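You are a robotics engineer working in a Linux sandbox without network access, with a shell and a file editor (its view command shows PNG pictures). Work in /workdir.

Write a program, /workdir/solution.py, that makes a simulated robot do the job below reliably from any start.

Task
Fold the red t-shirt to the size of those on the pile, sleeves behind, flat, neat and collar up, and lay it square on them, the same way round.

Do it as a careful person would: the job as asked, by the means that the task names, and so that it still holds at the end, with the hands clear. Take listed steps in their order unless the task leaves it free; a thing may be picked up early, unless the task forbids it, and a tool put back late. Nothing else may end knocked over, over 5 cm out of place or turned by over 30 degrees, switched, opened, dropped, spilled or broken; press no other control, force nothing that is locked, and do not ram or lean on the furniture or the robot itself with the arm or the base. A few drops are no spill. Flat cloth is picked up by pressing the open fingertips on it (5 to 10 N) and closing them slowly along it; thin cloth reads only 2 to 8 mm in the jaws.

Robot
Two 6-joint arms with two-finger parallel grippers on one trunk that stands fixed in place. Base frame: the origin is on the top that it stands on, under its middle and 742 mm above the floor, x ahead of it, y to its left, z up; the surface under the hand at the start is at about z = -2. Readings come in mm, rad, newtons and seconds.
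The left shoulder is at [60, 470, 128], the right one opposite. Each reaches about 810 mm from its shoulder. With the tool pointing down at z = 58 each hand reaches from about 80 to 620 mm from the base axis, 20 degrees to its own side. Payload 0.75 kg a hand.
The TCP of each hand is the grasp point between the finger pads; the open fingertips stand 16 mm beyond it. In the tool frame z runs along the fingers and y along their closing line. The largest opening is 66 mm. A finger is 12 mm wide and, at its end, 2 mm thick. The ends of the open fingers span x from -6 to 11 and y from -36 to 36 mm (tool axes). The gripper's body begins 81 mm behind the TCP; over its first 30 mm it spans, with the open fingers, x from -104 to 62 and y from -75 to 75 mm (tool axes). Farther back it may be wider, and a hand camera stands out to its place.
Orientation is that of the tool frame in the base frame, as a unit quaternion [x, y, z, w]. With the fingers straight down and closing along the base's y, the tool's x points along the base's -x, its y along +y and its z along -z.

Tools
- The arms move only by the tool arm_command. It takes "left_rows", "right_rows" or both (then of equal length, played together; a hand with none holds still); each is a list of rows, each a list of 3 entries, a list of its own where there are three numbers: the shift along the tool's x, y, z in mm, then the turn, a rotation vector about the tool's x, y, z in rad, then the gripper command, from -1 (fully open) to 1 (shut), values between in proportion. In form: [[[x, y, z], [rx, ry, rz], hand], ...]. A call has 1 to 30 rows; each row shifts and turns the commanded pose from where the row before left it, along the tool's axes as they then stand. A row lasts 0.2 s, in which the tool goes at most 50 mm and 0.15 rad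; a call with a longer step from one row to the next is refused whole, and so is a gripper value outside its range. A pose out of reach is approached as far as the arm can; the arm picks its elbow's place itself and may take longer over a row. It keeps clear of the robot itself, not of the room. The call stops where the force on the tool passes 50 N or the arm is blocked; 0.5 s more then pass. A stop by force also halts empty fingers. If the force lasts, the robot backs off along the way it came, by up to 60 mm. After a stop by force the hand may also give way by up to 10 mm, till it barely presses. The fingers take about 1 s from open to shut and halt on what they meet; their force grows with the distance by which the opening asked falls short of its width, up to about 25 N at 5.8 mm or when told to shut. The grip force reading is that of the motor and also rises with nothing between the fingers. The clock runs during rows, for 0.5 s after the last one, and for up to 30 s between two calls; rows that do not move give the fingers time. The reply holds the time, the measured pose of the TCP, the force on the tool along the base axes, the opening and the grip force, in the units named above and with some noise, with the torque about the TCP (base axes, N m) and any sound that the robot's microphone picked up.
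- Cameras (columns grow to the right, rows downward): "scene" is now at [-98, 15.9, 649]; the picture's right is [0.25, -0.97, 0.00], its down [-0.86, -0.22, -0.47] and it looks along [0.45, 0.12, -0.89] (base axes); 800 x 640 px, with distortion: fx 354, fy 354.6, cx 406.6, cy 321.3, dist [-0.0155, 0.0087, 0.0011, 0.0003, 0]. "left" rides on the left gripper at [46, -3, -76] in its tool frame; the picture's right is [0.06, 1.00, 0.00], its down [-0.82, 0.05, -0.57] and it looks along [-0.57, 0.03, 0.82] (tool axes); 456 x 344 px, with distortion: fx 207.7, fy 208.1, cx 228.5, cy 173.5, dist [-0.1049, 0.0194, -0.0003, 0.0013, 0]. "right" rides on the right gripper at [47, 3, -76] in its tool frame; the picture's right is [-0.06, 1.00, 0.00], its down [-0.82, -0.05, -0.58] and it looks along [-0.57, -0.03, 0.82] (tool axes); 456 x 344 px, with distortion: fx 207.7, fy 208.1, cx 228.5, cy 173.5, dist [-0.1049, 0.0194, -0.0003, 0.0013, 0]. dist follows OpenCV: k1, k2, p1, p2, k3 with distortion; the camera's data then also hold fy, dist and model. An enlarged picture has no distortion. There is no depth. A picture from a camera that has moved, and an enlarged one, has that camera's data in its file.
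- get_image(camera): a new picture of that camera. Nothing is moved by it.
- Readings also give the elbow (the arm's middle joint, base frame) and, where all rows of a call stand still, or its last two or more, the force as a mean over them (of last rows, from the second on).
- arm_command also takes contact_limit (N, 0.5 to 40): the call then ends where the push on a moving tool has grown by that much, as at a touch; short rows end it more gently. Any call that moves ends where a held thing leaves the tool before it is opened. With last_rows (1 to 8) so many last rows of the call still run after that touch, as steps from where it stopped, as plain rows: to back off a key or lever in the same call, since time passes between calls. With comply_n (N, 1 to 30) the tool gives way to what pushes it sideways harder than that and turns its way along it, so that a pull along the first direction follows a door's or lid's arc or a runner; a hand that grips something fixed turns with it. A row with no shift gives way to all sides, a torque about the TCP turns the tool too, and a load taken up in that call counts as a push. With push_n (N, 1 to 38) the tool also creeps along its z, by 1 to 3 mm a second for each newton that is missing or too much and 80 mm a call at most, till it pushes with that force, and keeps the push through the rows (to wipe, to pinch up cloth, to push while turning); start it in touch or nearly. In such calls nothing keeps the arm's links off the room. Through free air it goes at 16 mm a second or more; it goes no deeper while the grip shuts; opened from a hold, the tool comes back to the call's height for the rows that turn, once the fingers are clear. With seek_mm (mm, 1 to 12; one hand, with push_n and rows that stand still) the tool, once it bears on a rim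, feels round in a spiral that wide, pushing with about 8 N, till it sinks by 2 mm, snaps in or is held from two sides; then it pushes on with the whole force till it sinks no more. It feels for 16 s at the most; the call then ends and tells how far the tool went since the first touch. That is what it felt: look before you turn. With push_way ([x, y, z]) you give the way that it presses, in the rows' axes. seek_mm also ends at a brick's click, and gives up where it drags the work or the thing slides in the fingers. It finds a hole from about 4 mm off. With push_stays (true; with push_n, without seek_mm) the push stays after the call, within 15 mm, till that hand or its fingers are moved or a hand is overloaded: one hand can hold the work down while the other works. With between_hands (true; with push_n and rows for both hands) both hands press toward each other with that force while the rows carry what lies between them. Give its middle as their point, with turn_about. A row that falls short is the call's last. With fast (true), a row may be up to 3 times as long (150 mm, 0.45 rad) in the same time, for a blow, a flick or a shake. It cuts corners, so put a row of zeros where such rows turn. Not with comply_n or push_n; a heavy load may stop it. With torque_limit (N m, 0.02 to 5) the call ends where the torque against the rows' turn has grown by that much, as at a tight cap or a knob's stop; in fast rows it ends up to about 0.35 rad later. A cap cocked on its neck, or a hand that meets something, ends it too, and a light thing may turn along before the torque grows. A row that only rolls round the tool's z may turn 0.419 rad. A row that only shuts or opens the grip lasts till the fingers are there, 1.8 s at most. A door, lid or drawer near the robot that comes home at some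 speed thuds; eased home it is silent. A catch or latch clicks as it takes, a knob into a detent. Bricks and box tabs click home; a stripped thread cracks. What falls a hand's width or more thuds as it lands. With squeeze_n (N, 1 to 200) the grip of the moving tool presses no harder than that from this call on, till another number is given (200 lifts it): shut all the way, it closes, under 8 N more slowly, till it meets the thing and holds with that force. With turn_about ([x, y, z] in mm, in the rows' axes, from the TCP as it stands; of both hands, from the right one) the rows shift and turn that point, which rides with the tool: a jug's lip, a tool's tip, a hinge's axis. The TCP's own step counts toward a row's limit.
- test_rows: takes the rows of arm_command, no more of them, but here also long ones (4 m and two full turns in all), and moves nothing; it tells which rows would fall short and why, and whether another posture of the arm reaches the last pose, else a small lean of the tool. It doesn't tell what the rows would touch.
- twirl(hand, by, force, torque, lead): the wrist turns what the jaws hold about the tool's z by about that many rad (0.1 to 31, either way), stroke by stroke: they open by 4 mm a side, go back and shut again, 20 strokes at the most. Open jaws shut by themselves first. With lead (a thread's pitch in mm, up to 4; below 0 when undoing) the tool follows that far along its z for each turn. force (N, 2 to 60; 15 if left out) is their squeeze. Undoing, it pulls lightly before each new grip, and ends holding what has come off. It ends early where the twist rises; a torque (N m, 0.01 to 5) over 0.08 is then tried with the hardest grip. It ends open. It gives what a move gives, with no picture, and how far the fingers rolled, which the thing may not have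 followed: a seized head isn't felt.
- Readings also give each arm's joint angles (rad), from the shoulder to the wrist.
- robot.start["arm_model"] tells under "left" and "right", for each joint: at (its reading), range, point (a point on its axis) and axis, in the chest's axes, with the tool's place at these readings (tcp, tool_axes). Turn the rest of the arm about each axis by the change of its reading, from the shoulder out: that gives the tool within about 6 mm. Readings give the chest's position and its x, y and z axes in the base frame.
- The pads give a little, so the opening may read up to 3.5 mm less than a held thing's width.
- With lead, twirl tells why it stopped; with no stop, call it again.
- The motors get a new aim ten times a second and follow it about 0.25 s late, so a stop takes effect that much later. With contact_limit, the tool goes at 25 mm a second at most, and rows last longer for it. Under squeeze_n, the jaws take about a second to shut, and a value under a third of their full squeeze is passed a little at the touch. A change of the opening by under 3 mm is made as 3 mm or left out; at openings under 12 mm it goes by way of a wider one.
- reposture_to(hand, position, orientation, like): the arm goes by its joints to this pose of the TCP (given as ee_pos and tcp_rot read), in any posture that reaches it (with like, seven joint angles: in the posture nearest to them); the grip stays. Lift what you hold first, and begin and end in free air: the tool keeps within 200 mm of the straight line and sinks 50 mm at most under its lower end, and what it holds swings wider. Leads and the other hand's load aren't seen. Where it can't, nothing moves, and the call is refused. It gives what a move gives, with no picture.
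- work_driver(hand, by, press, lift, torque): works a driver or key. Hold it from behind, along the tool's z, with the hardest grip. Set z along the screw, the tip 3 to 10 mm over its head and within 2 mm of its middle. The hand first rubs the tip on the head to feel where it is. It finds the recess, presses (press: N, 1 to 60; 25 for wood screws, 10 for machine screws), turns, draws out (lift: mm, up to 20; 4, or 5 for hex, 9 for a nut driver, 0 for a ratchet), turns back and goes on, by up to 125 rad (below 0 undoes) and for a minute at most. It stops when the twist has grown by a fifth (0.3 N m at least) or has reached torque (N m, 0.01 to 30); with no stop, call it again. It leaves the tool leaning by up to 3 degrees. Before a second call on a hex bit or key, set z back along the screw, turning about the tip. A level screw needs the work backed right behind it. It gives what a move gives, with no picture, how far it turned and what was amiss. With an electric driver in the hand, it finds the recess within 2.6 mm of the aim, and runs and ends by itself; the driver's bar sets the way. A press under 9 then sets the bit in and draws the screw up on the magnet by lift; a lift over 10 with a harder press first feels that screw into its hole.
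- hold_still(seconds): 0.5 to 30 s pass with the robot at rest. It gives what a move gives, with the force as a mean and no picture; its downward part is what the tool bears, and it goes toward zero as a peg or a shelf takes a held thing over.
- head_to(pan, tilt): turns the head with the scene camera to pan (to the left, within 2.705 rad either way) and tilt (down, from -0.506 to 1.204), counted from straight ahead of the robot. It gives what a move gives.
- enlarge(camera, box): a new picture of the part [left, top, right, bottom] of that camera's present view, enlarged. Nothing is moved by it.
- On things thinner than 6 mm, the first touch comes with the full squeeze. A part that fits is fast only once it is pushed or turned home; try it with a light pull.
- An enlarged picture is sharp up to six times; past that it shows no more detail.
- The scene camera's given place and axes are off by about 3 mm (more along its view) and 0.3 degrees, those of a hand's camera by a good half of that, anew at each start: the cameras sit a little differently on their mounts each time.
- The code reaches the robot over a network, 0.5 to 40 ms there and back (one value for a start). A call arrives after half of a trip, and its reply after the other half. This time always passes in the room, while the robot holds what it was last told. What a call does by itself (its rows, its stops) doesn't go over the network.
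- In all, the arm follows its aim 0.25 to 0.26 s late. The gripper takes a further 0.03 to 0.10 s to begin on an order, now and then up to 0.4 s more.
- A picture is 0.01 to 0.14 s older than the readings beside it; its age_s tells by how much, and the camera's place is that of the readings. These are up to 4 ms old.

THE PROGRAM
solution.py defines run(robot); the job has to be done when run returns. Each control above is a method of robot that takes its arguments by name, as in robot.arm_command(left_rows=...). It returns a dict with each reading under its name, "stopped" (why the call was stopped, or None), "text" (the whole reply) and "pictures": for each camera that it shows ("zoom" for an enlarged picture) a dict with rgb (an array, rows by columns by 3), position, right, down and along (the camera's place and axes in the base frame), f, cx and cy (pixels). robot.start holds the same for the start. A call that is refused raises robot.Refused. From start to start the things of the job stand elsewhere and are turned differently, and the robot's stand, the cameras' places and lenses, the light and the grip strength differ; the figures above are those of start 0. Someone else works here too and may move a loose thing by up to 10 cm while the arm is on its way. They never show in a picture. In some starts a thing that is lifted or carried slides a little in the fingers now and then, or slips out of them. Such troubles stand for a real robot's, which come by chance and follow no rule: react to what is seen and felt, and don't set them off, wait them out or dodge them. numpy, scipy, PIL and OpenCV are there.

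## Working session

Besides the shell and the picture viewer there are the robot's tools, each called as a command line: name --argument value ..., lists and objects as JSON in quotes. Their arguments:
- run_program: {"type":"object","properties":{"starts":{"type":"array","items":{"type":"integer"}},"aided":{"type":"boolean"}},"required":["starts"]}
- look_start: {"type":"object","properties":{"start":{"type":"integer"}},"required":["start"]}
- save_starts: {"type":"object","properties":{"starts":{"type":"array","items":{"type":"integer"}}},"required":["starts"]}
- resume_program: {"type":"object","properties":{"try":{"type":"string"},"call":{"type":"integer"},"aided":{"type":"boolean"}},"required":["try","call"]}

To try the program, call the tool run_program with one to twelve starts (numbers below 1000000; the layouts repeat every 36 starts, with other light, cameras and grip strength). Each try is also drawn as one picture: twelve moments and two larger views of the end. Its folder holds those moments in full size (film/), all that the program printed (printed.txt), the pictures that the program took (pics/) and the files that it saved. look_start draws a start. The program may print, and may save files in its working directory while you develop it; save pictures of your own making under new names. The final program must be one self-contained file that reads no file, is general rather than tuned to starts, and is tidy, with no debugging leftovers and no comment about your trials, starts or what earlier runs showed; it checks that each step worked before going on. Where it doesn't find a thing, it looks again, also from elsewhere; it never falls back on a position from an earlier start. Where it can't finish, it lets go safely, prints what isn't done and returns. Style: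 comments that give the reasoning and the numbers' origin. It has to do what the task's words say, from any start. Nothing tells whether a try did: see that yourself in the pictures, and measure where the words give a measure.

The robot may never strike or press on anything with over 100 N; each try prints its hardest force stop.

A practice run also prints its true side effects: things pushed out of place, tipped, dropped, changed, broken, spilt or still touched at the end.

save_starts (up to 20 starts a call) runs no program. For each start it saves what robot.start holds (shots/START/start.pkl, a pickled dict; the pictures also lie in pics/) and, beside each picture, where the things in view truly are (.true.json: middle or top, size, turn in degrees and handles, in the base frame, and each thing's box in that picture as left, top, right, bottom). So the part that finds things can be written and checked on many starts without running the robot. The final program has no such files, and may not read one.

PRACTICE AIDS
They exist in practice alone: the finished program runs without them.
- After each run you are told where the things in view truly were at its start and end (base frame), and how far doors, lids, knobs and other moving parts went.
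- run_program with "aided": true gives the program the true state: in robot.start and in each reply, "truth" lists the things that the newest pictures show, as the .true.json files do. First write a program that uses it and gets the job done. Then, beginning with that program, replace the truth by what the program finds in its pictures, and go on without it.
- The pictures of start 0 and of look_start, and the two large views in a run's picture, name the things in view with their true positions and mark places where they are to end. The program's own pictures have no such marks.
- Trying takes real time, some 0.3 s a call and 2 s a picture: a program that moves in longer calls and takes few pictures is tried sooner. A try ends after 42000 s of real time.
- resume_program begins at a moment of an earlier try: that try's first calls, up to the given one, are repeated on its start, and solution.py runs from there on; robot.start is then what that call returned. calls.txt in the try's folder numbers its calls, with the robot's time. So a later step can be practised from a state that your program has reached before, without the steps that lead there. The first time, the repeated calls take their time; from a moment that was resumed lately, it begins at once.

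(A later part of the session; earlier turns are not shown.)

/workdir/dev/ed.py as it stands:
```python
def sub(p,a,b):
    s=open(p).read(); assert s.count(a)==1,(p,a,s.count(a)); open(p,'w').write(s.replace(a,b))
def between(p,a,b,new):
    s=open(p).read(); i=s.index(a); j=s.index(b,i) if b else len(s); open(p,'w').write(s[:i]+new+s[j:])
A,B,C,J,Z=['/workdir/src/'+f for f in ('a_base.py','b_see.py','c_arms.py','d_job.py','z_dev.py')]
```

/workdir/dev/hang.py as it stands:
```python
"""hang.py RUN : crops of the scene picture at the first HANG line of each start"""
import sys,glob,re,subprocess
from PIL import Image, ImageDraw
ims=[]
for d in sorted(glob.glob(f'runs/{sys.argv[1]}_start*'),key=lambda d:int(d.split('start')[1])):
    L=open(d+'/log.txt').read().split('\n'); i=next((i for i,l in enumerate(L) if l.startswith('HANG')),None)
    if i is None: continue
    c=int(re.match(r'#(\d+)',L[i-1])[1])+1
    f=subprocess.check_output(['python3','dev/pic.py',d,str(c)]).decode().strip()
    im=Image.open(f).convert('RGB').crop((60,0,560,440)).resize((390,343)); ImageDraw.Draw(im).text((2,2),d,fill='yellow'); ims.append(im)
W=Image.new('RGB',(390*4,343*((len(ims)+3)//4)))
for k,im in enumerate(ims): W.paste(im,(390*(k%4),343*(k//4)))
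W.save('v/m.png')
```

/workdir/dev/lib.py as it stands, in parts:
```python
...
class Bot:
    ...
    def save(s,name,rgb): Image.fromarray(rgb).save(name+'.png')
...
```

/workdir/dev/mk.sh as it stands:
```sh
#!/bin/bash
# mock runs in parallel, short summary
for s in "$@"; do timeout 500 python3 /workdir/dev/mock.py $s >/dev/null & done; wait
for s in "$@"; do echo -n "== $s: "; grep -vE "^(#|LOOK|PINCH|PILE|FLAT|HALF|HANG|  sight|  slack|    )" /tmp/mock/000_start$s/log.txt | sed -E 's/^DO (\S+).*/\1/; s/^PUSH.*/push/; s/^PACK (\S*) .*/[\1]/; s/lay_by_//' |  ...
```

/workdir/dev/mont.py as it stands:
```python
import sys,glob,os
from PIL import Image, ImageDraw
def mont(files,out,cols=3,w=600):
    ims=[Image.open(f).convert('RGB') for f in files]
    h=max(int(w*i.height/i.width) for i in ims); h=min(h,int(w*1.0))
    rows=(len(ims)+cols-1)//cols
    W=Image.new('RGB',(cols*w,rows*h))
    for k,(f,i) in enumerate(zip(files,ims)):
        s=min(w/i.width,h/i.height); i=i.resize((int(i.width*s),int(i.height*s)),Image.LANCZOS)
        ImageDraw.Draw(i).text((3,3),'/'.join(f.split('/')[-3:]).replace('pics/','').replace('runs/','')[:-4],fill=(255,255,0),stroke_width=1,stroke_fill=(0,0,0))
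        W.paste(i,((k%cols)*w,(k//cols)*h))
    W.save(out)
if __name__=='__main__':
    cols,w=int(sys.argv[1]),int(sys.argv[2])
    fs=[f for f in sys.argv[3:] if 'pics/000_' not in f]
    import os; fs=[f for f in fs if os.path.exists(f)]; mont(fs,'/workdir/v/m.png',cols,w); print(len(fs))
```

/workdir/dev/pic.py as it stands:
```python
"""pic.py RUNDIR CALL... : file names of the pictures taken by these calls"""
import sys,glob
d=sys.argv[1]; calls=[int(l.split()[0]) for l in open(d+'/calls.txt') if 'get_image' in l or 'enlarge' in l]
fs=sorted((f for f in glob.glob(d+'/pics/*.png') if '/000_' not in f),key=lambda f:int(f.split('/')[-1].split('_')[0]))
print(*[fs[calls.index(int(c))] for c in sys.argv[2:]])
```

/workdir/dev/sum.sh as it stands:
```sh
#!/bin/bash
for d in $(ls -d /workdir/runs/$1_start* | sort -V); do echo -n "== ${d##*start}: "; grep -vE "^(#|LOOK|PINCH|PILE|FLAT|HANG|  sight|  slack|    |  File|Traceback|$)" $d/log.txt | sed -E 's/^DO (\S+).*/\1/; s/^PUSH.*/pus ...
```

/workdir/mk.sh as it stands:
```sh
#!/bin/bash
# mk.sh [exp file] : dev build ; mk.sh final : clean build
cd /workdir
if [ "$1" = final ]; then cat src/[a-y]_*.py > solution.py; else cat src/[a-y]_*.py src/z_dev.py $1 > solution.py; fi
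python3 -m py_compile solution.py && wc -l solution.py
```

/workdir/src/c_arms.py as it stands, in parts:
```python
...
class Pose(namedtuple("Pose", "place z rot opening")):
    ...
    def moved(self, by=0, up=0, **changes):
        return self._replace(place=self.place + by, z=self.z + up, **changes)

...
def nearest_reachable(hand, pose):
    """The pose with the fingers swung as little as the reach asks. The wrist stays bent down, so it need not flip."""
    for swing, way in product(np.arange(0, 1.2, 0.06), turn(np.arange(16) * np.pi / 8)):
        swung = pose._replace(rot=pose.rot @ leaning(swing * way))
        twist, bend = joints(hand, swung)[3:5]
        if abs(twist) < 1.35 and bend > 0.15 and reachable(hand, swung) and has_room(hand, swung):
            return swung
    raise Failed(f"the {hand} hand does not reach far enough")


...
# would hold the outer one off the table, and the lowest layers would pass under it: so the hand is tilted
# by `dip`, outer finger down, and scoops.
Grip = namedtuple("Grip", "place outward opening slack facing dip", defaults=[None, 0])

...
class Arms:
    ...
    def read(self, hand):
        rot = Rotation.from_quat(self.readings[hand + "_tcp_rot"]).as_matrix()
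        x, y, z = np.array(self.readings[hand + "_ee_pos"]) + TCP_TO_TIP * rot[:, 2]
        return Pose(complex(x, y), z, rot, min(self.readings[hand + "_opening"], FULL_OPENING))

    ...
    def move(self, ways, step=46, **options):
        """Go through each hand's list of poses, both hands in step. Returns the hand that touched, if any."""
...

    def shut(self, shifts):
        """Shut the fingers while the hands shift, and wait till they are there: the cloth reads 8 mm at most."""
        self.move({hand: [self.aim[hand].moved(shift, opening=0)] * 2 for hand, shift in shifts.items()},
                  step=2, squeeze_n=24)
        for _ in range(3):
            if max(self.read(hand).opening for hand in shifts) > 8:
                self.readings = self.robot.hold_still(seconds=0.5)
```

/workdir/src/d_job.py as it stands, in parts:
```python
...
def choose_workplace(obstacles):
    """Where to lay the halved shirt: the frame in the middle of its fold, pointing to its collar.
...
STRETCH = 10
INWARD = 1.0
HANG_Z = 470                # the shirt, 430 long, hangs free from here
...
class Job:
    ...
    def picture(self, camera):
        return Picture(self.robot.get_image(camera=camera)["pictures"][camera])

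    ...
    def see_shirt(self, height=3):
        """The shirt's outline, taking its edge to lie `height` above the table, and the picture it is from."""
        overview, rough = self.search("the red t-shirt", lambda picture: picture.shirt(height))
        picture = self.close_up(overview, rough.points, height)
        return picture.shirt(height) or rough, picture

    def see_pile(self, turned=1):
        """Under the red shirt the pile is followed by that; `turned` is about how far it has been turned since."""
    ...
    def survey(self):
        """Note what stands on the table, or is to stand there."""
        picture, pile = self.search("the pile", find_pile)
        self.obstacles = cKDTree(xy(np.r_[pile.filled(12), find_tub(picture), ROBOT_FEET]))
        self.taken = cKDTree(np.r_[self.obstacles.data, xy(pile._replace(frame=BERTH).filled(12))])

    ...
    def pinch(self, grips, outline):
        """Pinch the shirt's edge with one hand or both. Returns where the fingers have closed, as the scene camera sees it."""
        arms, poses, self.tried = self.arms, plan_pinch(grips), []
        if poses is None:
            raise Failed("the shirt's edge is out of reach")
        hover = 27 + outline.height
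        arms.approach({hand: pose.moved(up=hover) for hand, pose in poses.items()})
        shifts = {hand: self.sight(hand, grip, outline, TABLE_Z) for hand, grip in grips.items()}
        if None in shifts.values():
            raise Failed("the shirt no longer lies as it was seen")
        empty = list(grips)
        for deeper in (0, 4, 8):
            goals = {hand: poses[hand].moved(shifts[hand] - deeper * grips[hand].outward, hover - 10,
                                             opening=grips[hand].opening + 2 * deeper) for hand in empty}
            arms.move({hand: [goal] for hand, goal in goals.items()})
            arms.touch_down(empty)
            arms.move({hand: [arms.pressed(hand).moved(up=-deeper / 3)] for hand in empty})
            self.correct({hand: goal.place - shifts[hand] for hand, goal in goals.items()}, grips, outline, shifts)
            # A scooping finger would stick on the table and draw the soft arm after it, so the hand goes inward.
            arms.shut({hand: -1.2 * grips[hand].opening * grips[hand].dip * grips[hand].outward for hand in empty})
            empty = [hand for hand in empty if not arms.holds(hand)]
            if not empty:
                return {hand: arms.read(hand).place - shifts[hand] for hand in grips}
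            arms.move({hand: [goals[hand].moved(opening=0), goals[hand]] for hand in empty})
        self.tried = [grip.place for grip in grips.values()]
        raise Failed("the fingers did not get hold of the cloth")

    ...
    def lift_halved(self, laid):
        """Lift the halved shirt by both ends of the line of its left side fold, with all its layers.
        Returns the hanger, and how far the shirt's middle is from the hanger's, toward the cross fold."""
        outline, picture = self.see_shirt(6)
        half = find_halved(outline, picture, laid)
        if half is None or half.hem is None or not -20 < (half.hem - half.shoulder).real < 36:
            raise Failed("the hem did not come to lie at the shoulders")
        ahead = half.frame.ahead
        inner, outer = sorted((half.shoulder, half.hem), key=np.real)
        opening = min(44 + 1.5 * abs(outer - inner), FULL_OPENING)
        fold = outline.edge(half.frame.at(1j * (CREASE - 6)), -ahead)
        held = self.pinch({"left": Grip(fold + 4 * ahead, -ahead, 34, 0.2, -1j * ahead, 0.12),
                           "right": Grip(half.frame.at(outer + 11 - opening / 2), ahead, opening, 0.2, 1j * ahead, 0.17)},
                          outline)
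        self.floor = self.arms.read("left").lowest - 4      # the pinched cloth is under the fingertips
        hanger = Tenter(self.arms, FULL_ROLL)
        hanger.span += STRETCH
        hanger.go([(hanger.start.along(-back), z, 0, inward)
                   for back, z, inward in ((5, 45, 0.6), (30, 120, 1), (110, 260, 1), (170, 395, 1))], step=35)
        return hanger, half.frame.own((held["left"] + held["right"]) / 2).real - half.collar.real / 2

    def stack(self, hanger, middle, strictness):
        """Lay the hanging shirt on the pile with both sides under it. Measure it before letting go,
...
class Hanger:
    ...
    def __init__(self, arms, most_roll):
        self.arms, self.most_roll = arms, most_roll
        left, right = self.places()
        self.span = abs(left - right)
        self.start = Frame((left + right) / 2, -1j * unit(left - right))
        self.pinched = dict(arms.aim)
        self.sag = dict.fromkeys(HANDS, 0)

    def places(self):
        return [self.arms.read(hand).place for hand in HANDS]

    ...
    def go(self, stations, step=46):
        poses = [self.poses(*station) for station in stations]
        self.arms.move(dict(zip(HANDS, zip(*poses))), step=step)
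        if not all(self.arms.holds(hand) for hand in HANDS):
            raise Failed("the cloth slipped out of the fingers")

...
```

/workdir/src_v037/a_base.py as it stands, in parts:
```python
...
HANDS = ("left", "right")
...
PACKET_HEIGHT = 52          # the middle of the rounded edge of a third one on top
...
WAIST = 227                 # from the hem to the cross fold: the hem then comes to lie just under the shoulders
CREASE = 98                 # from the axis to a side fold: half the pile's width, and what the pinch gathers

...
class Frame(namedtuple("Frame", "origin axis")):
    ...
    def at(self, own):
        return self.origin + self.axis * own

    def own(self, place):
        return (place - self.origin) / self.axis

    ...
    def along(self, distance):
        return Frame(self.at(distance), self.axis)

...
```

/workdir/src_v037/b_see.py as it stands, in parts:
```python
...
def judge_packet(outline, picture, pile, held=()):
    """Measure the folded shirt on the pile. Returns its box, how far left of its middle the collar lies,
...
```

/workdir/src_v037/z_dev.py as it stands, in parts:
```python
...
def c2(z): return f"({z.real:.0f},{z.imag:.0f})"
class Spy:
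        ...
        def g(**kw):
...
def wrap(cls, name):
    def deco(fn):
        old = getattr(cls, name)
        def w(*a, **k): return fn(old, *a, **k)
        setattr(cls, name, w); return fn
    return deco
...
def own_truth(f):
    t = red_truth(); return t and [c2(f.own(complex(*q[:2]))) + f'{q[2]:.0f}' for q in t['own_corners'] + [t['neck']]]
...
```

```bash
cd /workdir; bash dev/sum.sh 038 70; for d in $(ls -d runs/038_start* | sort -V); do echo "== $d"; grep -E "^(HALF|HANG|PACK)" $d/log.txt | cut -c1-200 | head -8; done;  F=""; for d in $(ls -d runs/038_start* | sort -V); do F="$F $(ls $d/p??.png 2>/dev/null| head -2)"; done; python3 dev/mont.py 6 270 $F
```

```text
== 0: push corners corners hem halve H27 [] [rel] TimeoutError 
== 3: push push corners corners hem halve H45 A1! the hem did not come to lie at the shoulders. take_off corners hem halve TimeoutError 
== 4: push corners corners hem halve H18 [] [rel] TimeoutError 
== 8: push push corners halve H-1 [] [rel] TimeoutError 
== 12: push push push corners corners hem corners halve H23 [] [rel] TimeoutError 
== 19: push push corners drag corners hem halve H6 A1! left hand out of reach, approached as far as the arm can: row 6 (r take_off corners corners TimeoutError 
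== 20: corners drag corners corners hem push push halve H5 [] [rel] TimeoutError 
== 23: push push corners corners hem halve H4 [] [rel] TimeoutError 
== 25: push corners hem halve HNone A1! the hem did not come to lie at the shoulders. take_off corners halve H35 [] [rel] TimeoutError 
== 26: push push corners hem halve A1! stopped in row 7 (left hand): the held thing left the tool; the co take_off corners corners TimeoutError 
== 29: push push corners corners hem halve H8 [] [rel] TimeoutError 
== 31: corners corners hem push push push halve H26 [] [rel] TimeoutError 
== runs/038_start0
HALF (-16,6) 3 (53,3) ['(211,150)0', '(212,-157)3', '(108,-175)-1', '(89,163)-1', '(206,-17)6'] collar (222,-3) hem-sh 27
HANG 10 0.7 ['(-171,99)396 o3.2', '(-170,-90)385 o2.2'] ['(-165,-96)340', '(-168,-47)148', '(-250,76)87', '(-137,22)291', '(-216,-71)290']
PACK  t08 (-3,-18) -1 236x205 col -16 L20 W92 E132 B20 J69 S53 C64 V49 | mean 12 top 38 (94,42)50 (50,5)40 (-77,-8)39 (-2,-11)61 (88,-31)48 green (1,2)
PACK rel t09 (-4,-21) -3 234x204 col -26 L13 W90 E152 B22 J68 S57 C104 V41 | mean 11 top 37 (97,35)40 (50,3)40 (-77,-10)39 (-1,-15)60 (88,-36)48 green (2,1)
== runs/038_start3
HALF (-14,9) 4 (45,3) ['(208,155)-1', '(211,-161)-2', '(96,-174)-3', '(97,196)-3', '(195,-20)2'] collar (202,-19) hem-sh 45
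== runs/038_start4
HALF (-20,5) 1 (53,7) ['(209,150)0', '(200,-166)-2', '(96,-186)-7', '(93,178)-7', '(208,-10)-1'] collar (222,1) hem-sh 18
HANG 10 0.7 ['(-170,98)391 o2.0', '(-168,-97)385 o2.4'] ['(-163,-106)362', '(-156,-68)126', '(-218,53)52', '(-136,-9)270', '(-210,-83)272']
PACK  t08 (-14,9) -0 238x165 col -36 L64 W84 E88 B40 J41 S48 C144 V70 | mean 12 top 38 (99,66)34 (72,52)33 (-68,91)22 (17,-5)49 (82,-45)51 green (4,-6)
PACK rel t09 (-18,7) 1 236x167 col 20 L58 W73 E111 B40 J105 S39 C80 V74 | mean 11 top 37 (98,65)33 (72,51)34 (-68,89)23 (17,-8)47 (83,-47)50 green (4,-7)
== runs/038_start8
HALF (-15,3) 3 (62,-1) ['(182,154)-3', '(195,-148)1', '(111,-236)-4', '(99,201)-4', '(215,-6)3'] collar (229,-7) hem-sh -1
HANG 10 0.7 ['(-169,94)391 o2.4', '(-170,-91)385 o2.6'] ['(-152,-87)337', '(-134,-50)143', '(-242,3)56', '(-119,-20)290', '(-208,-111)289']
PACK  t07 (11,-5) 7 235x185 col -14 L49 W0 E107 B0 J20 S47 C56 V63 | mean 16 top 49 (74,44)46 (63,46)36 (0,50)35 (23,10)62 (123,-16)43 green (-0,2)
PACK rel t08 (10,-7) 6 232x187 col -32 L38 W7 E93 B0 J58 S33 C128 V60 | mean 15 top 45 (72,40)41 (62,44)36 (-0,48)35 (23,7)62 (124,-21)38 green (-1,1)
== runs/038_start12
HALF (-15,8) 1 (52,-3) ['(208,146)-4', '(212,-154)6', '(93,-187)-4', '(105,204)-2', '(209,-17)6'] collar (221,-15) hem-sh 23
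HANG 10 0.7 ['(-168,90)390 o3.4', '(-168,-88)386 o2.7'] ['(-155,-87)327', '(-152,-62)149', '(-227,35)58', '(-112,-8)287', '(-208,-91)282']
PACK  t11 (-7,9) -4 216x181 col -24 L55 W4 E81 B0 J84 S61 C96 V49 | mean 16 top 49 (84,34)37 (71,16)36 (-38,63)34 (22,20)45 (91,-19)40 green (1,-2)
PACK rel t12 (-6,7) -6 216x181 col -22 L56 W4 E89 B0 J74 S27 C88 V41 | mean 15 top 47 (85,32)37 (70,15)36 (-37,60)35 (22,17)45 (93,-21)42 green (2,-3)
== runs/038_start19
HALF (-18,9) 3 (55,2) ['(190,156)-1', '(199,-144)7', '(72,-202)-3', '(108,200)-3', '(199,-22)3'] collar (222,-14) hem-sh 6
== runs/038_start20
HALF (-28,7) -1 (57,-7) ['(208,134)-4', '(194,-165)1', '(108,-187)-5', '(101,184)-5', '(225,-5)-3'] collar (230,-3) hem-sh 5
HANG 10 0.7 ['(-167,95)390 o3.3', '(-168,-98)387 o1.9'] ['(-173,-92)334', '(-146,-58)152', '(-220,5)69', '(-129,-18)273', '(-206,-99)307']
PACK  t11 (-10,12) -4 231x177 col -18 L34 W30 E96 B40 J36 S66 C72 V46 | mean 18 top 57 (85,30)42 (40,42)35 (-15,60)34 (14,21)55 (96,-6)42 green (5,-2)
PACK rel t12 (-11,10) -5 223x179 col -4 L2 W24 E91 B40 J49 S43 C16 V42 | mean 17 top 56 (83,26)36 (41,42)35 (-15,59)35 (14,18)53 (96,-10)39 green (6,-3)
== runs/038_start23
HALF (-9,-3) 3 (54,6) ['(186,166)0', '(199,-147)-1', '(104,-178)-2', '(104,156)2', '(204,5)4'] collar (221,4) hem-sh 4
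HANG 10 1.05 ['(-168,89)390 o3.9', '(-170,-86)384 o1.7'] ['(-172,-84)344', '(-142,4)129', '(-243,55)78', '(-150,0)333', '(-213,-80)285']
PACK  t09 (-29,-9) 1 235x187 col -14 L83 W7 E165 B13 J63 S64 C56 V40 | mean 10 top 37 (75,49)46 (-9,49)38 (-54,5)38 (4,-26)57 (83,-16)42 green (5,4)
PACK rel t10 (-34,-9) -1 230x191 col 8 L64 W25 E172 B0 J56 S43 C32 V63 | mean 9 top 35 (73,47)39 (-9,48)39 (-55,4)38 (2,-25)56 (83,-18)42 green (5,3)
== runs/038_start25
HALF (-23,-1) 0 (67,11) ['(186,160)-8', '(183,-149)-8', '(144,-163)-7', '(125,156)-9', '(231,5)-8'] collar (222,-3) hem-sh None
HALF (-18,-3) -1 (44,10) ['(224,141)-8', '(187,-162)-8', '(130,-181)-9', '(87,182)-9', '(200,14)-3'] collar (213,18) hem-sh 35
HANG 10 1.05 ['(-168,103)391 o2.0', '(-168,-99)386 o2.4'] ['(-168,-93)381', '(-180,-37)96', '(-210,83)52', '(-136,21)261', '(-202,-55)260']
PACK  t12 (-20,11) -1 251x159 col 6 L91 W67 E131 B40 J59 S65 C24 V85 | mean 13 top 46 (100,79)46 (47,48)31 (-84,90)24 (-17,4)62 (64,-42)57 green (7,-2)
PACK rel t13 (-22,10) -5 253x164 col 16 L99 W44 E163 B40 J22 S53 C64 V75 | mean 13 top 44 (110,76)34 (47,46)31 (-83,89)25 (-15,-0)62 (65,-45)54 green (8,-3)
== runs/038_start26
== runs/038_start29
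HALF (-27,3) -2 (59,8) ['(188,142)5', '(187,-151)-4', '(117,-170)-4', '(115,151)-3', '(217,-7)-4'] collar (216,-6) hem-sh 8
HANG 10 1.05 ['(-169,87)392 o4.1', '(-171,-83)386 o3.1'] ['(-154,-93)364', '(-120,-6)138', '(-238,11)77', '(-144,-17)278', '(-199,-96)303']
PACK  t09 (-21,14) 1 226x176 col -14 L33 W45 E108 B40 J72 S79 C56 V60 | mean 13 top 41 (80,66)36 (-1,73)35 (-26,26)35 (9,15)54 (87,-5)37 green (4,1)
PACK rel t10 (-20,16) -5 228x178 col -6 L43 W39 E134 B40 J45 S37 C24 V61 | mean 12 top 40 (80,63)36 (-2,71)36 (-26,23)35 (10,12)54 (87,-6)37 green (5,-1)
== runs/038_start31
HALF (1,-4) -1 (47,8) ['(198,166)-4', '(204,-151)4', '(102,-176)-4', '(95,171)-4', '(190,10)1'] collar (212,10) hem-sh 26
HANG 10 1.05 ['(-169,90)390 o3.2', '(-171,-90)385 o2.9'] ['(-169,-105)347', '(-191,-89)135', '(-222,38)59', '(-141,1)308', '(-216,-78)287']
PACK  t11 (-3,8) -2 224x173 col -20 L15 W16 E56 B0 J149 S67 C80 V50 | mean 11 top 45 (98,51)41 (97,10)37 (-62,73)33 (7,16)44 (76,-22)46 green (0,4)
PACK rel t12 (-6,13) -3 223x188 col -14 L21 W46 E100 B0 J117 S50 C56 V59 | mean 11 top 46 (98,52)39 (97,9)37 (-62,71)34 (8,14)43 (77,-23)46 green (1,3)
18
```

View /workdir/v/m.png

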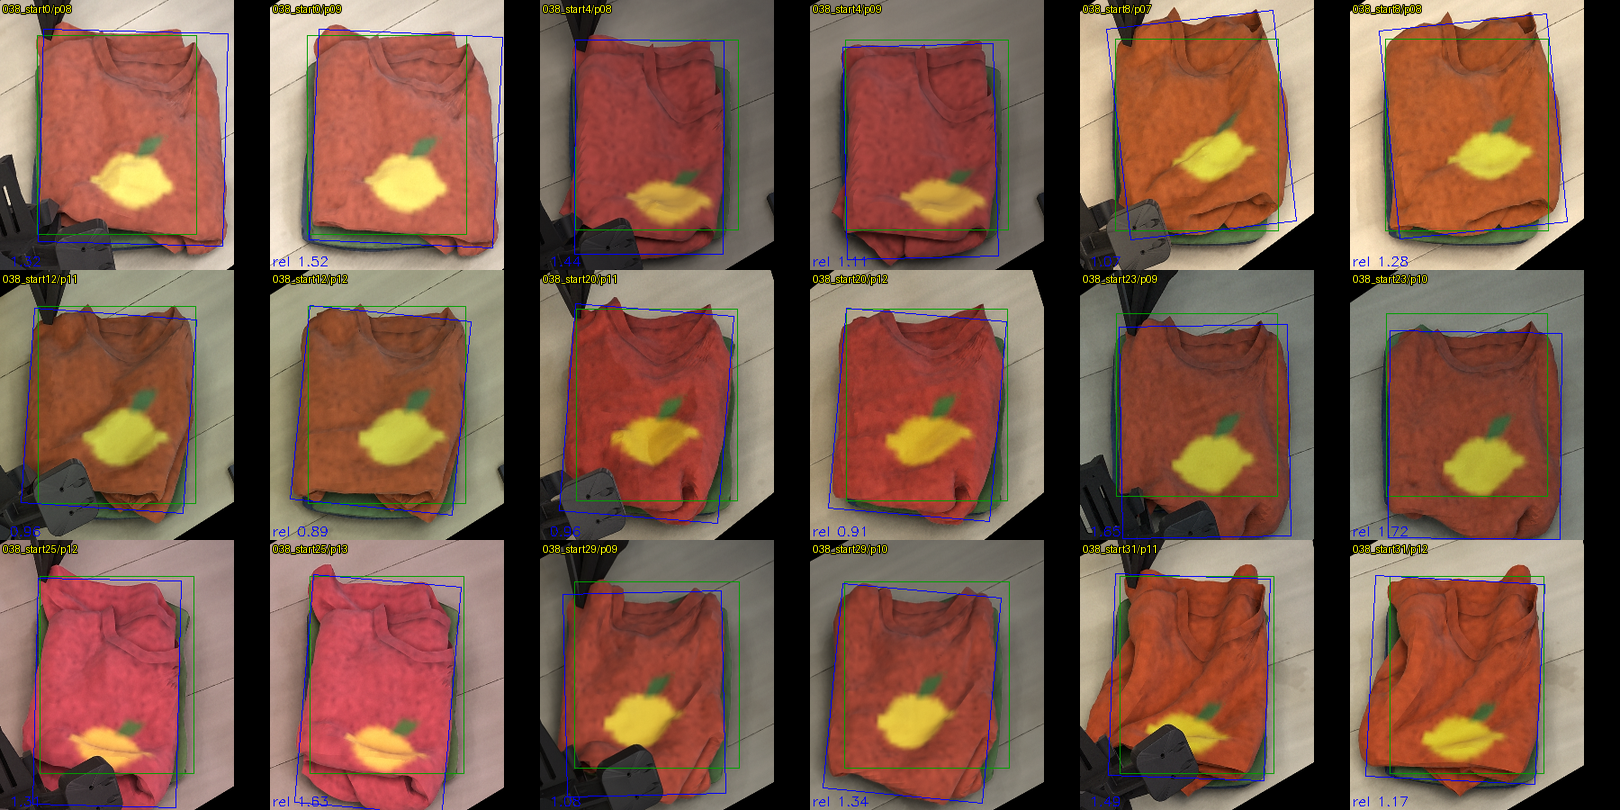

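```bash
cd /workdir && for s in 4 19; do grep -A26 "^HALF" runs/038_start$s/log.txt | grep -v swing | head -22| cut -c1-330; done; grep -A22 "^DO halve" runs/038_start26/log.txt | cut -c1-200; sed -i "s/c=int(re.match(r'#(\\\\d+)',L\[i-1\])\[1\])+1/c=int(re.match(r'#(\\\\d+)',L[i-1])[1])+1/; s/crop((60,0,560,440))/crop((170,20,620,416))/" dev/hang.py; python3 dev/hang.py 038
```

```text
HALF (-20,5) 1 (53,7) ['(209,150)0', '(200,-166)-2', '(96,-186)-7', '(93,178)-7', '(208,-10)-1'] collar (222,1) hem-sh 18
PINCH left (282,281) out 135 facing -135 lean 0.12
PINCH right (421,152) out -45 facing 49 lean 0.72
#104 [1292 142.3] pinch/approach n20 | l [285 281  36] F[1 0 2] o34.4 | r [421 154  18] F[ -5 -10   1] o66.0  
  sight left h20 (-7,-7) floor -4
  sight right h21 (-4,-9) floor -4
#107 [1300 143.4] _/pinch n1 | l [278 273  25] F[1 0 2] o34.4 | r [418 147   2] F[ 7 12  1] o65.6  
#108 [1314 144.7] pinch/touch_down n9 | l [275 276  12] F[ 2  0 -4] o34.4 | r [418 147   5] F[-4 -9  1] o66.0 stopped in row 4 (right hand): touch 
#109 [1337 146.8] pinch/touch_down n8 | l [279 272  -5] F[0 0 6] o34.8 stopped in row 8 (left hand): touch 
#110 [1351 147.7] _/pinch n1 | l [279 272  -6] F[ 0 -2  9] o34.4 | r [417 145   2] F[4 7 9] o65.6  
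  sight left h22 (3,-0) floor -8
  sight right h23 (9,3) floor -9
#113 [1374 149.8] pinch/correct n7 | l [282 281  -6] F[-1  0  6] o34.4 | r [435 159   2] F[ -6 -10   7] o66.0  
  sight left h24 (-0,-1) floor -8
  sight right h25 (6,-0) floor -9
#116 [1411 152.1] pinch/shut n8 | l [285 278  -6] F[-5  5 13] o2.4 | r [432 164   0] F[ -6 -10   3] o2.8  
#117 [1463 155.8] lift_halved/go n16 | l [177 147 391] F[ 1  4 -5] o2.0 | r [332  28 385] F[ 0  1 -3] o2.4  
HANG 10 0.7 ['(-170,98)391 o2.0', '(-168,-97)385 o2.4'] ['(-163,-106)362', '(-156,-68)126', '(-218,53)52', '(-136,-9)270', '(-210,-83)272']
PILE (262,-242) -22 212x181
HALF (-18,9) 3 (55,2) ['(190,156)-1', '(199,-144)7', '(72,-202)-3', '(108,200)-3', '(199,-22)3'] collar (222,-14) hem-sh 6
PINCH left (285,284) out 137 facing -133 lean 0.12
PINCH right (413,152) out -43 facing 50 lean 0.72
#115 [1293 148.8] pinch/approach n21 | l [289 281  37] F[1 0 2] o34.3 | r [420 152  20] F[ -7 -10   0] o53.0  
  sight left h18 (-3,4) floor -4
  sight right h19 (2,0) floor -4
#118 [1306 149.8] _/pinch n1 | l [285 284  26] F[1 0 3] o34.3 | r [420 154  14] F[-3 -3  1] o53.0  
#119 [1325 151.1] pinch/touch_down n9 | l [283 286  14] F[ 1 -1 -4] o34.3 | r [422 156  10] F[2 4 2] o53.0 stopped in row 4 (right hand): touch 
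#120 [1352 153.1] pinch/touch_down n8 | l [285 284  -2] F[0 0 6] o34.3 stopped in row 7 (left hand): touch 
#121 [1363 153.8] _/pinch n1 | l [285 284  -2] F[ 1 -2  9] o34.3 | r [420 153  10] F[4 6 9] o53.0  
  sight left h20 (-2,4) floor -4
  sight right h21 (10,11) floor -1
#124 [1390 156.0] pinch/correct n7 | l [280 289  -2] F[-4  3 20] o34.7 | r [427 166  10] F[-3 -4 13] o53.0  
  sight left h22 (-1,8) floor -5
  sight right h23 (2,-0) floor -1
#127 [1424 158.1] pinch/correct n7 | r [421 157  10] F[-4 -4 14] o53.0  
#128 [1456 160.1] pinch/shut n7 | l [285 284  -2] F[-3  3 12] o3.9 | r [413 167  10] F[-5 -9  6] o2.7  
#129 [1491 162.1] lift_halved/go n18 | l [274 282  55] F[ 2 -3  0] o3.5 | r [402 154  56] F[ 6  8 -3] o2.7  ["left hand out of reach, : row 6 (row 6: the arm can't take that pose from this posture; short by 14.0 mm and 0.07 rad)"]
#130 [1578 168.1] recover/let_go n26 | l [432 185  29] F[-4  2  0] o3.5 | r [560  63  44] F[-9 -8  0] o2.7  
DO halve call 76 [725]
LOOK t06 call 78 area 138 {'centre': [360, 100, -3], 'top_z': 25, 'own_corners': [[165, 252, 2], [125, -20, 2], [421, -79, -8], [455, 250, -8]], 'lies_open': 0.92, 'neck': [558, 75, -7]}
FLAT True 1.00 len 440 free 253 (263,3) ['(-202,132)2', '(-217,-143)2', '(83,-174)-8', '(87,157)-8', '(205,-8)-7']
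PINCH left (368,257) out 85 facing -5 lean 0.00
PINCH right (340,-50) out -95 facing -5 lean 0.00
#79 [730 96.3] pinch/approach n15 | l [376 259  35] F[1 0 2] o29.1 | r [341 -54  29] F[0 1 2] o29.4  
  sight left h12 (5,2) floor -4
  sight right h13 (-0,-3) floor -4
#82 [732 97.2] _/pinch n1 | l [381 261  24] F[0 0 2] o29.1 | r [340 -58  18] F[0 0 2] o29.4  
#83 [751 99.3] pinch/touch_down n8 | l [381 261  -7] F[ 2 -2  0] o29.4 | r [342 -56  -9] F[-1 -2  2] o29.4 stopped in row 8 (right hand): touch 
#84 [775 100.7] pinch/touch_down n4 | l [382 260  -8] F[ 3 -1  3] o29.4 stopped in row 4 (left hand): touch 
#85 [788 101.5] _/pinch n1 | l [382 260  -8] F[ 4 -2 10] o29.1 | r [342 -56  -9] F[ 1  2 11] o29.1  
  sight left h14 (-0,1) floor -9
  sight right h15 (1,0) floor -11
#88 [814 103.3] pinch/correct n6 | l [370 261  -8] F[0 0 5] o29.1 | r [345 -52  -9] F[ 0  0 10] o29.1  
  sight left h16 (-0,2) floor -9
  sight right h17 (2,-2) floor -11
#91 [849 104.9] pinch/shut n2 | l [368 258  -7] F[-1 -1 10] o2.2 | r [343 -49  -9] F[-2 -3  5] o2.2  
#92 [895 106.4] halve/go n5 | l [366 260 142] F[ 0 -1 -4] o1.6 | r [342 -49 138] F[ 0  2 -3] o2.2  
#93 [937 109.0] halve/go n12 | l [434 197 277] F[ 4 -4  4] o0.0 | r [343 -76 273] F[3 5 3] o2.2 stopped in row 7 (left hand): the held thing left the tool 
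#94 [969 111.1] let_go/release n5 | l [414 206 357] F[-5  5 -7] o36.0  
#95 [997 113.5] let_go/park n9 | l [249 469 232] F[2 0 3] o36.0  
#96 [1077 118.9] recover/let_go n24 | r [500 120  28] F[ -6 -10   1] o2.2  
```

View /workdir/v/m.png

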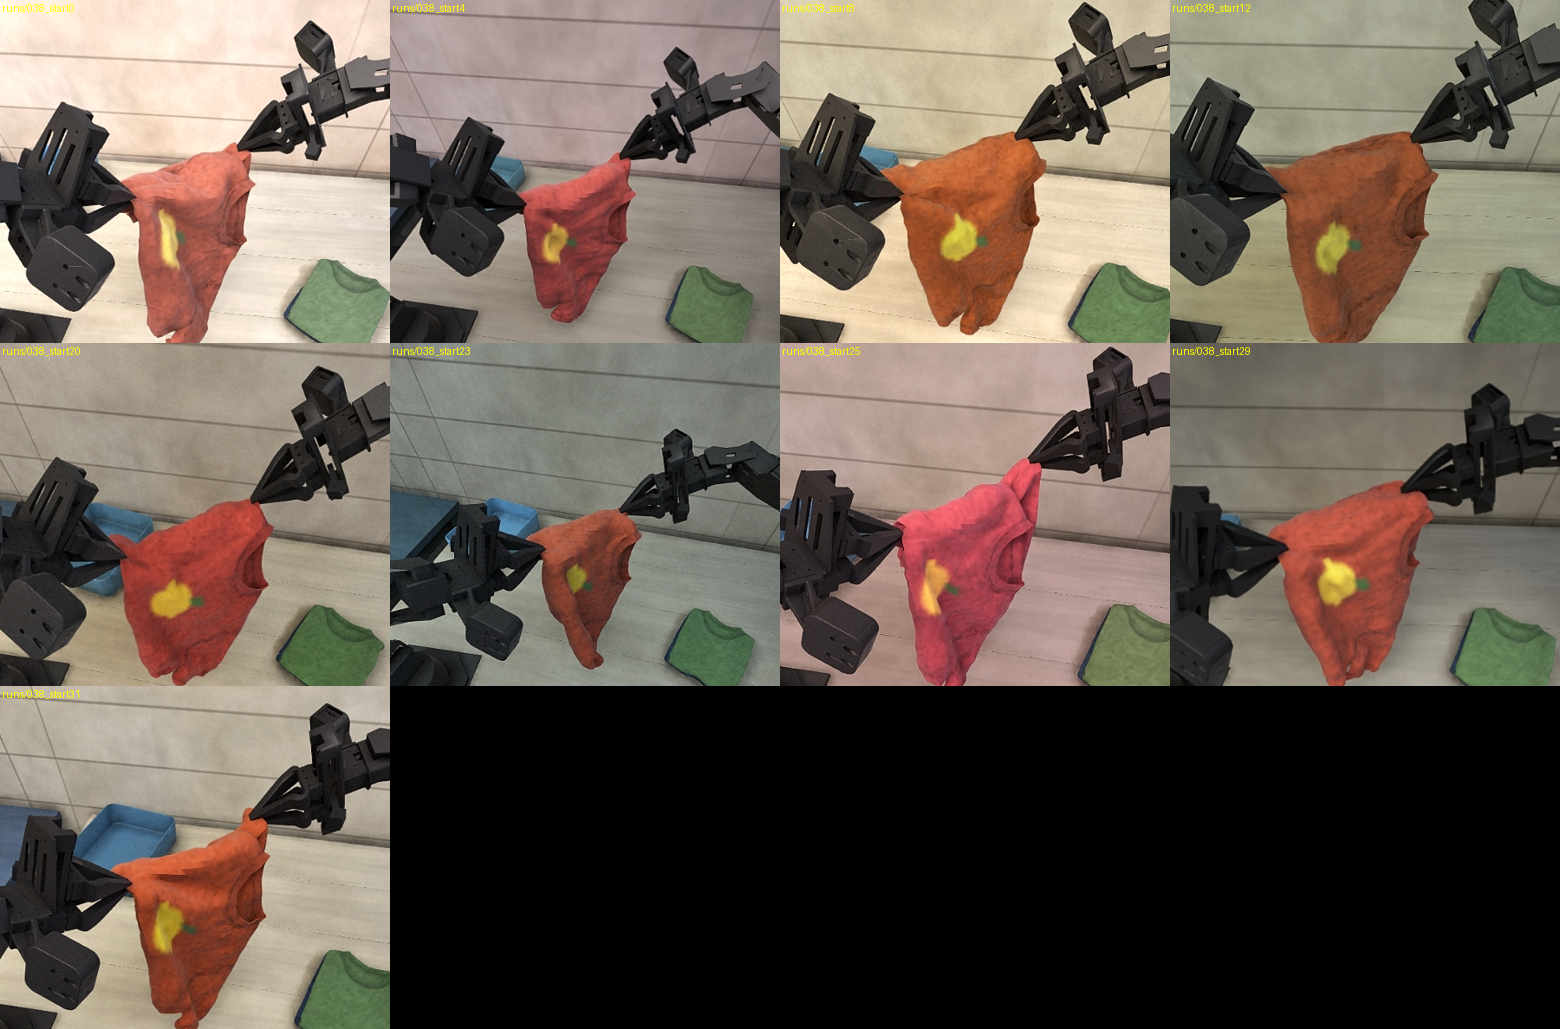

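```bash
cd /workdir && cat > /tmp/e.py <<'E'
exec(open('dev/ed.py').read())
sub(C,'''# by `dip`, outer finger down, and scoops.
Grip = namedtuple("Grip", "place outward opening slack facing dip", defaults=[None, 0])''','''# by `dip`, outer finger down, and goes inward by `scoop` as it shuts.
Grip = namedtuple("Grip", "place outward opening slack facing dip scoop", defaults=[None, 0, 0])''')
between(C,'''    def shut(self, shifts):''','''        for _ in range(3):
            if max(self.read''','''    def shut(self, shifts):
        """Shut the fingers while the hands shift, and wait till they are there: the cloth reads 8 mm at most."""
        ways = {hand: [self.aim[hand].moved(shift, opening=0)] * 2 for hand, shift in shifts.items()}
        if any(shifts.values()):    # in steps, so that the hands keep up with the fingers
            for hand, shift in shifts.items():
                ways[hand][:0] = [self.aim[hand].moved(part * shift, opening=opening) for part, opening
                                  in zip(np.linspace(0.2, 1, 7), np.linspace(self.aim[hand].opening, 15, 7))]
        self.move(ways, squeeze_n=24)
''')
sub(C,'if abs(twist) < 1.35 and bend > 0.15 and','if abs(twist) < 1.35 and bend * np.cos(twist) > 0.25 and')
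sub(J,'''            # A scooping finger would stick on the table and draw the soft arm after it, so the hand goes inward.
            arms.shut({hand: -1.2 * grips[hand].opening * grips[hand].dip * grips[hand].outward for hand in empty})
''','''            arms.shut({hand: -grips[hand].scoop * grips[hand].outward for hand in empty})
''')
between(J,'''        held = self.pinch({"left": Grip(fold''','''        self.floor = self''','''        place = outer + 10 - opening / 2
        held = self.pinch({"left": Grip(fold + 4 * ahead, -ahead, 34, 0.2, -1j * ahead, 0.12, 6),
                           "right": Grip(half.frame.at(place), ahead, opening, 0.2, 1j * ahead, 7 / opening,
                                         1.15 * (place - inner + 19).real)}, outline)
''')
sub(J,'INWARD = 1.0','INWARD = 0.75')
sub(J,'''        self.pinched = dict(arms.aim)''','''        self.pinched = dict(arms.aim)''')
sub(A,'CREASE = 98 ','CREASE = 90 ')
E
python3 /tmp/e.py; cat > exp/common.py <<'E'
def snap(s, name, cam='scene'):
    s.picture(cam); im = Image.fromarray(D['raw']['rgb'])
    (im.crop((170, 20, 620, 416)) if cam == 'scene' else im).save(name + '.png')
def hang_log(s, hanger, name='g0'):
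    snap(s, name); l, r = hanger.places()
    print('HANG', f'span {hanger.span:.0f}/{abs(l-r):.0f}', [f'{c2(hanger.start.own(s.arms.read(h).place))}{s.arms.read(h).z:.0f} o{s.arms.read(h).opening}' for h in HANDS], own_truth(hanger.start))
def rel_log(s, tag='rel'):
    D['tag'] = tag; judge_packet(*s.see_shirt(PACKET_HEIGHT), s.pile); D['tag'] = ''
@wrap(Job, 'pinch')
def _(old, s, grips, outline):
    r = old(s, grips, outline)
    if any(g.dip for g in grips.values()):
        for h in grips: snap(s, 'k' + h[0], h)
    return r
E
cat > exp/e10.py <<'E'
def experiment(robot):
    s = Job(robot); s.see_pile(); s.survey()
    hanger, middle = s.lift_halved(choose_workplace(s.taken))
    hang_log(s, hanger)
    for h in HANDS: snap(s, 'm' + h[0], h)
    for k in (1, 2):
        hanger.span += 10; hanger.go([(hanger.start.along(-170), 395)], step=3); hang_log(s, hanger, f'g{k}')
    s.stack(hanger, middle, 9); rel_log(s)
E
./mk.sh "exp/common.py exp/e10.py"; for s in 29 0; do grep -B3 "^HALF" runs/038_start$s/log.txt | cut -c1-80; done
```

```text
1583 solution.py
#120 [1507 151.5] halve/release n5 | l [335 312  80] F[ 0  0 -3] o30.2 | r [113 
#121 [1511 155.6] halve/park n17 | l [248 469 227] F[ 0  0 -2] o30.2 | r [ 252 -
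LOOK t08 call 123 area 71 {'centre': [273, 143, 2], 'top_z': 28, 'own_corners': 
HALF (-27,3) -2 (59,8) ['(188,142)5', '(187,-151)-4', '(117,-170)-4', '(115,151)
#123 [1605 152.8] halve/release n5 | l [335 311  80] F[ 1  0 -3] o30.0 | r [116 
#124 [1609 156.7] halve/park n17 | l [248 469 225] F[ 0  0 -2] o30.0 | r [ 251 -
LOOK t07 call 126 area 82 {'centre': [287, 140, 5], 'top_z': 35, 'own_corners': 
HALF (-16,6) 3 (53,3) ['(211,150)0', '(212,-157)3', '(108,-175)-1', '(89,163)-1'
```

resume_program --try "038_start0" --call 124 --aided true

```text
start 0: the program ran to its end; ended at 201 s after 43 calls; force stops 0; side effects: yd pile was pushed out of place; yd pile was pushed out of place; picture: runs/039_start0/film.png
truly, at the start (base frame, mm): red t-shirt middle [378.0, 158.0, 24.0], its own corners (two of the hem, then the upper outer ends) [[377.0, 177.0, -1.0], [336.0, 125.0, -1.0], [310.0, 92.0, 3.0], [423.0, 246.0, -1.0]], the middle of its top edge [270.0, 118.0, -1.0], 24% lying open; folded green t-shirt middle [299.0, -169.0, 28.0]; folded blue t-shirt middle [304.0, -161.0, 8.0]; blue washing tub middle [559.0, 587.0, 33.0], turned -7.0 degrees
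truly, at the end (base frame, mm): red t-shirt middle [297.0, -251.0, 55.0], its own corners (two of the hem, then the upper outer ends) [[409.0, -240.0, 38.0], [393.0, -295.0, 40.0], [310.0, -246.0, 38.0], [322.0, -244.0, 55.0]], the middle of its top edge [382.0, -313.0, 50.0], 25% lying open; folded green t-shirt middle [289.0, -248.0, 27.0]; blue washing tub middle [559.0, 587.0, 33.0], turned -7.0 degrees; folded blue t-shirt middle [296.0, -246.0, 8.0]
```

resume_program --try "038_start29" --call 121 --aided true

```text
start 29: the program ran to its end; ended at 197 s after 42 calls; force stops 0; side effects: yd pile was pushed out of place; yd pile was pushed out of place; picture: runs/040_start29/film.png
truly, at the start (base frame, mm): red t-shirt middle [295.0, 83.0, 20.0], its own corners (two of the hem, then the upper outer ends) [[297.0, 102.0, -4.0], [249.0, 56.0, -4.0], [218.0, 27.0, 0.0], [353.0, 163.0, -5.0]], the middle of its top edge [183.0, 58.0, -4.0], 24% lying open; folded green t-shirt middle [167.0, -230.0, 24.0]; folded blue t-shirt middle [170.0, -222.0, 4.0]; blue washing tub middle [441.0, 589.0, 29.0], turned -4.0 degrees
truly, at the end (base frame, mm): red t-shirt middle [251.0, -184.0, 47.0], its own corners (two of the hem, then the upper outer ends) [[369.0, -177.0, 36.0], [304.0, -143.0, 35.0], [260.0, -163.0, 35.0], [287.0, -190.0, 55.0]], the middle of its top edge [356.0, -238.0, 37.0], 27% lying open; blue washing tub middle [441.0, 589.0, 29.0], turned -4.0 degrees; folded green t-shirt middle [273.0, -216.0, 23.0]; folded blue t-shirt middle [280.0, -212.0, 4.0]
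```

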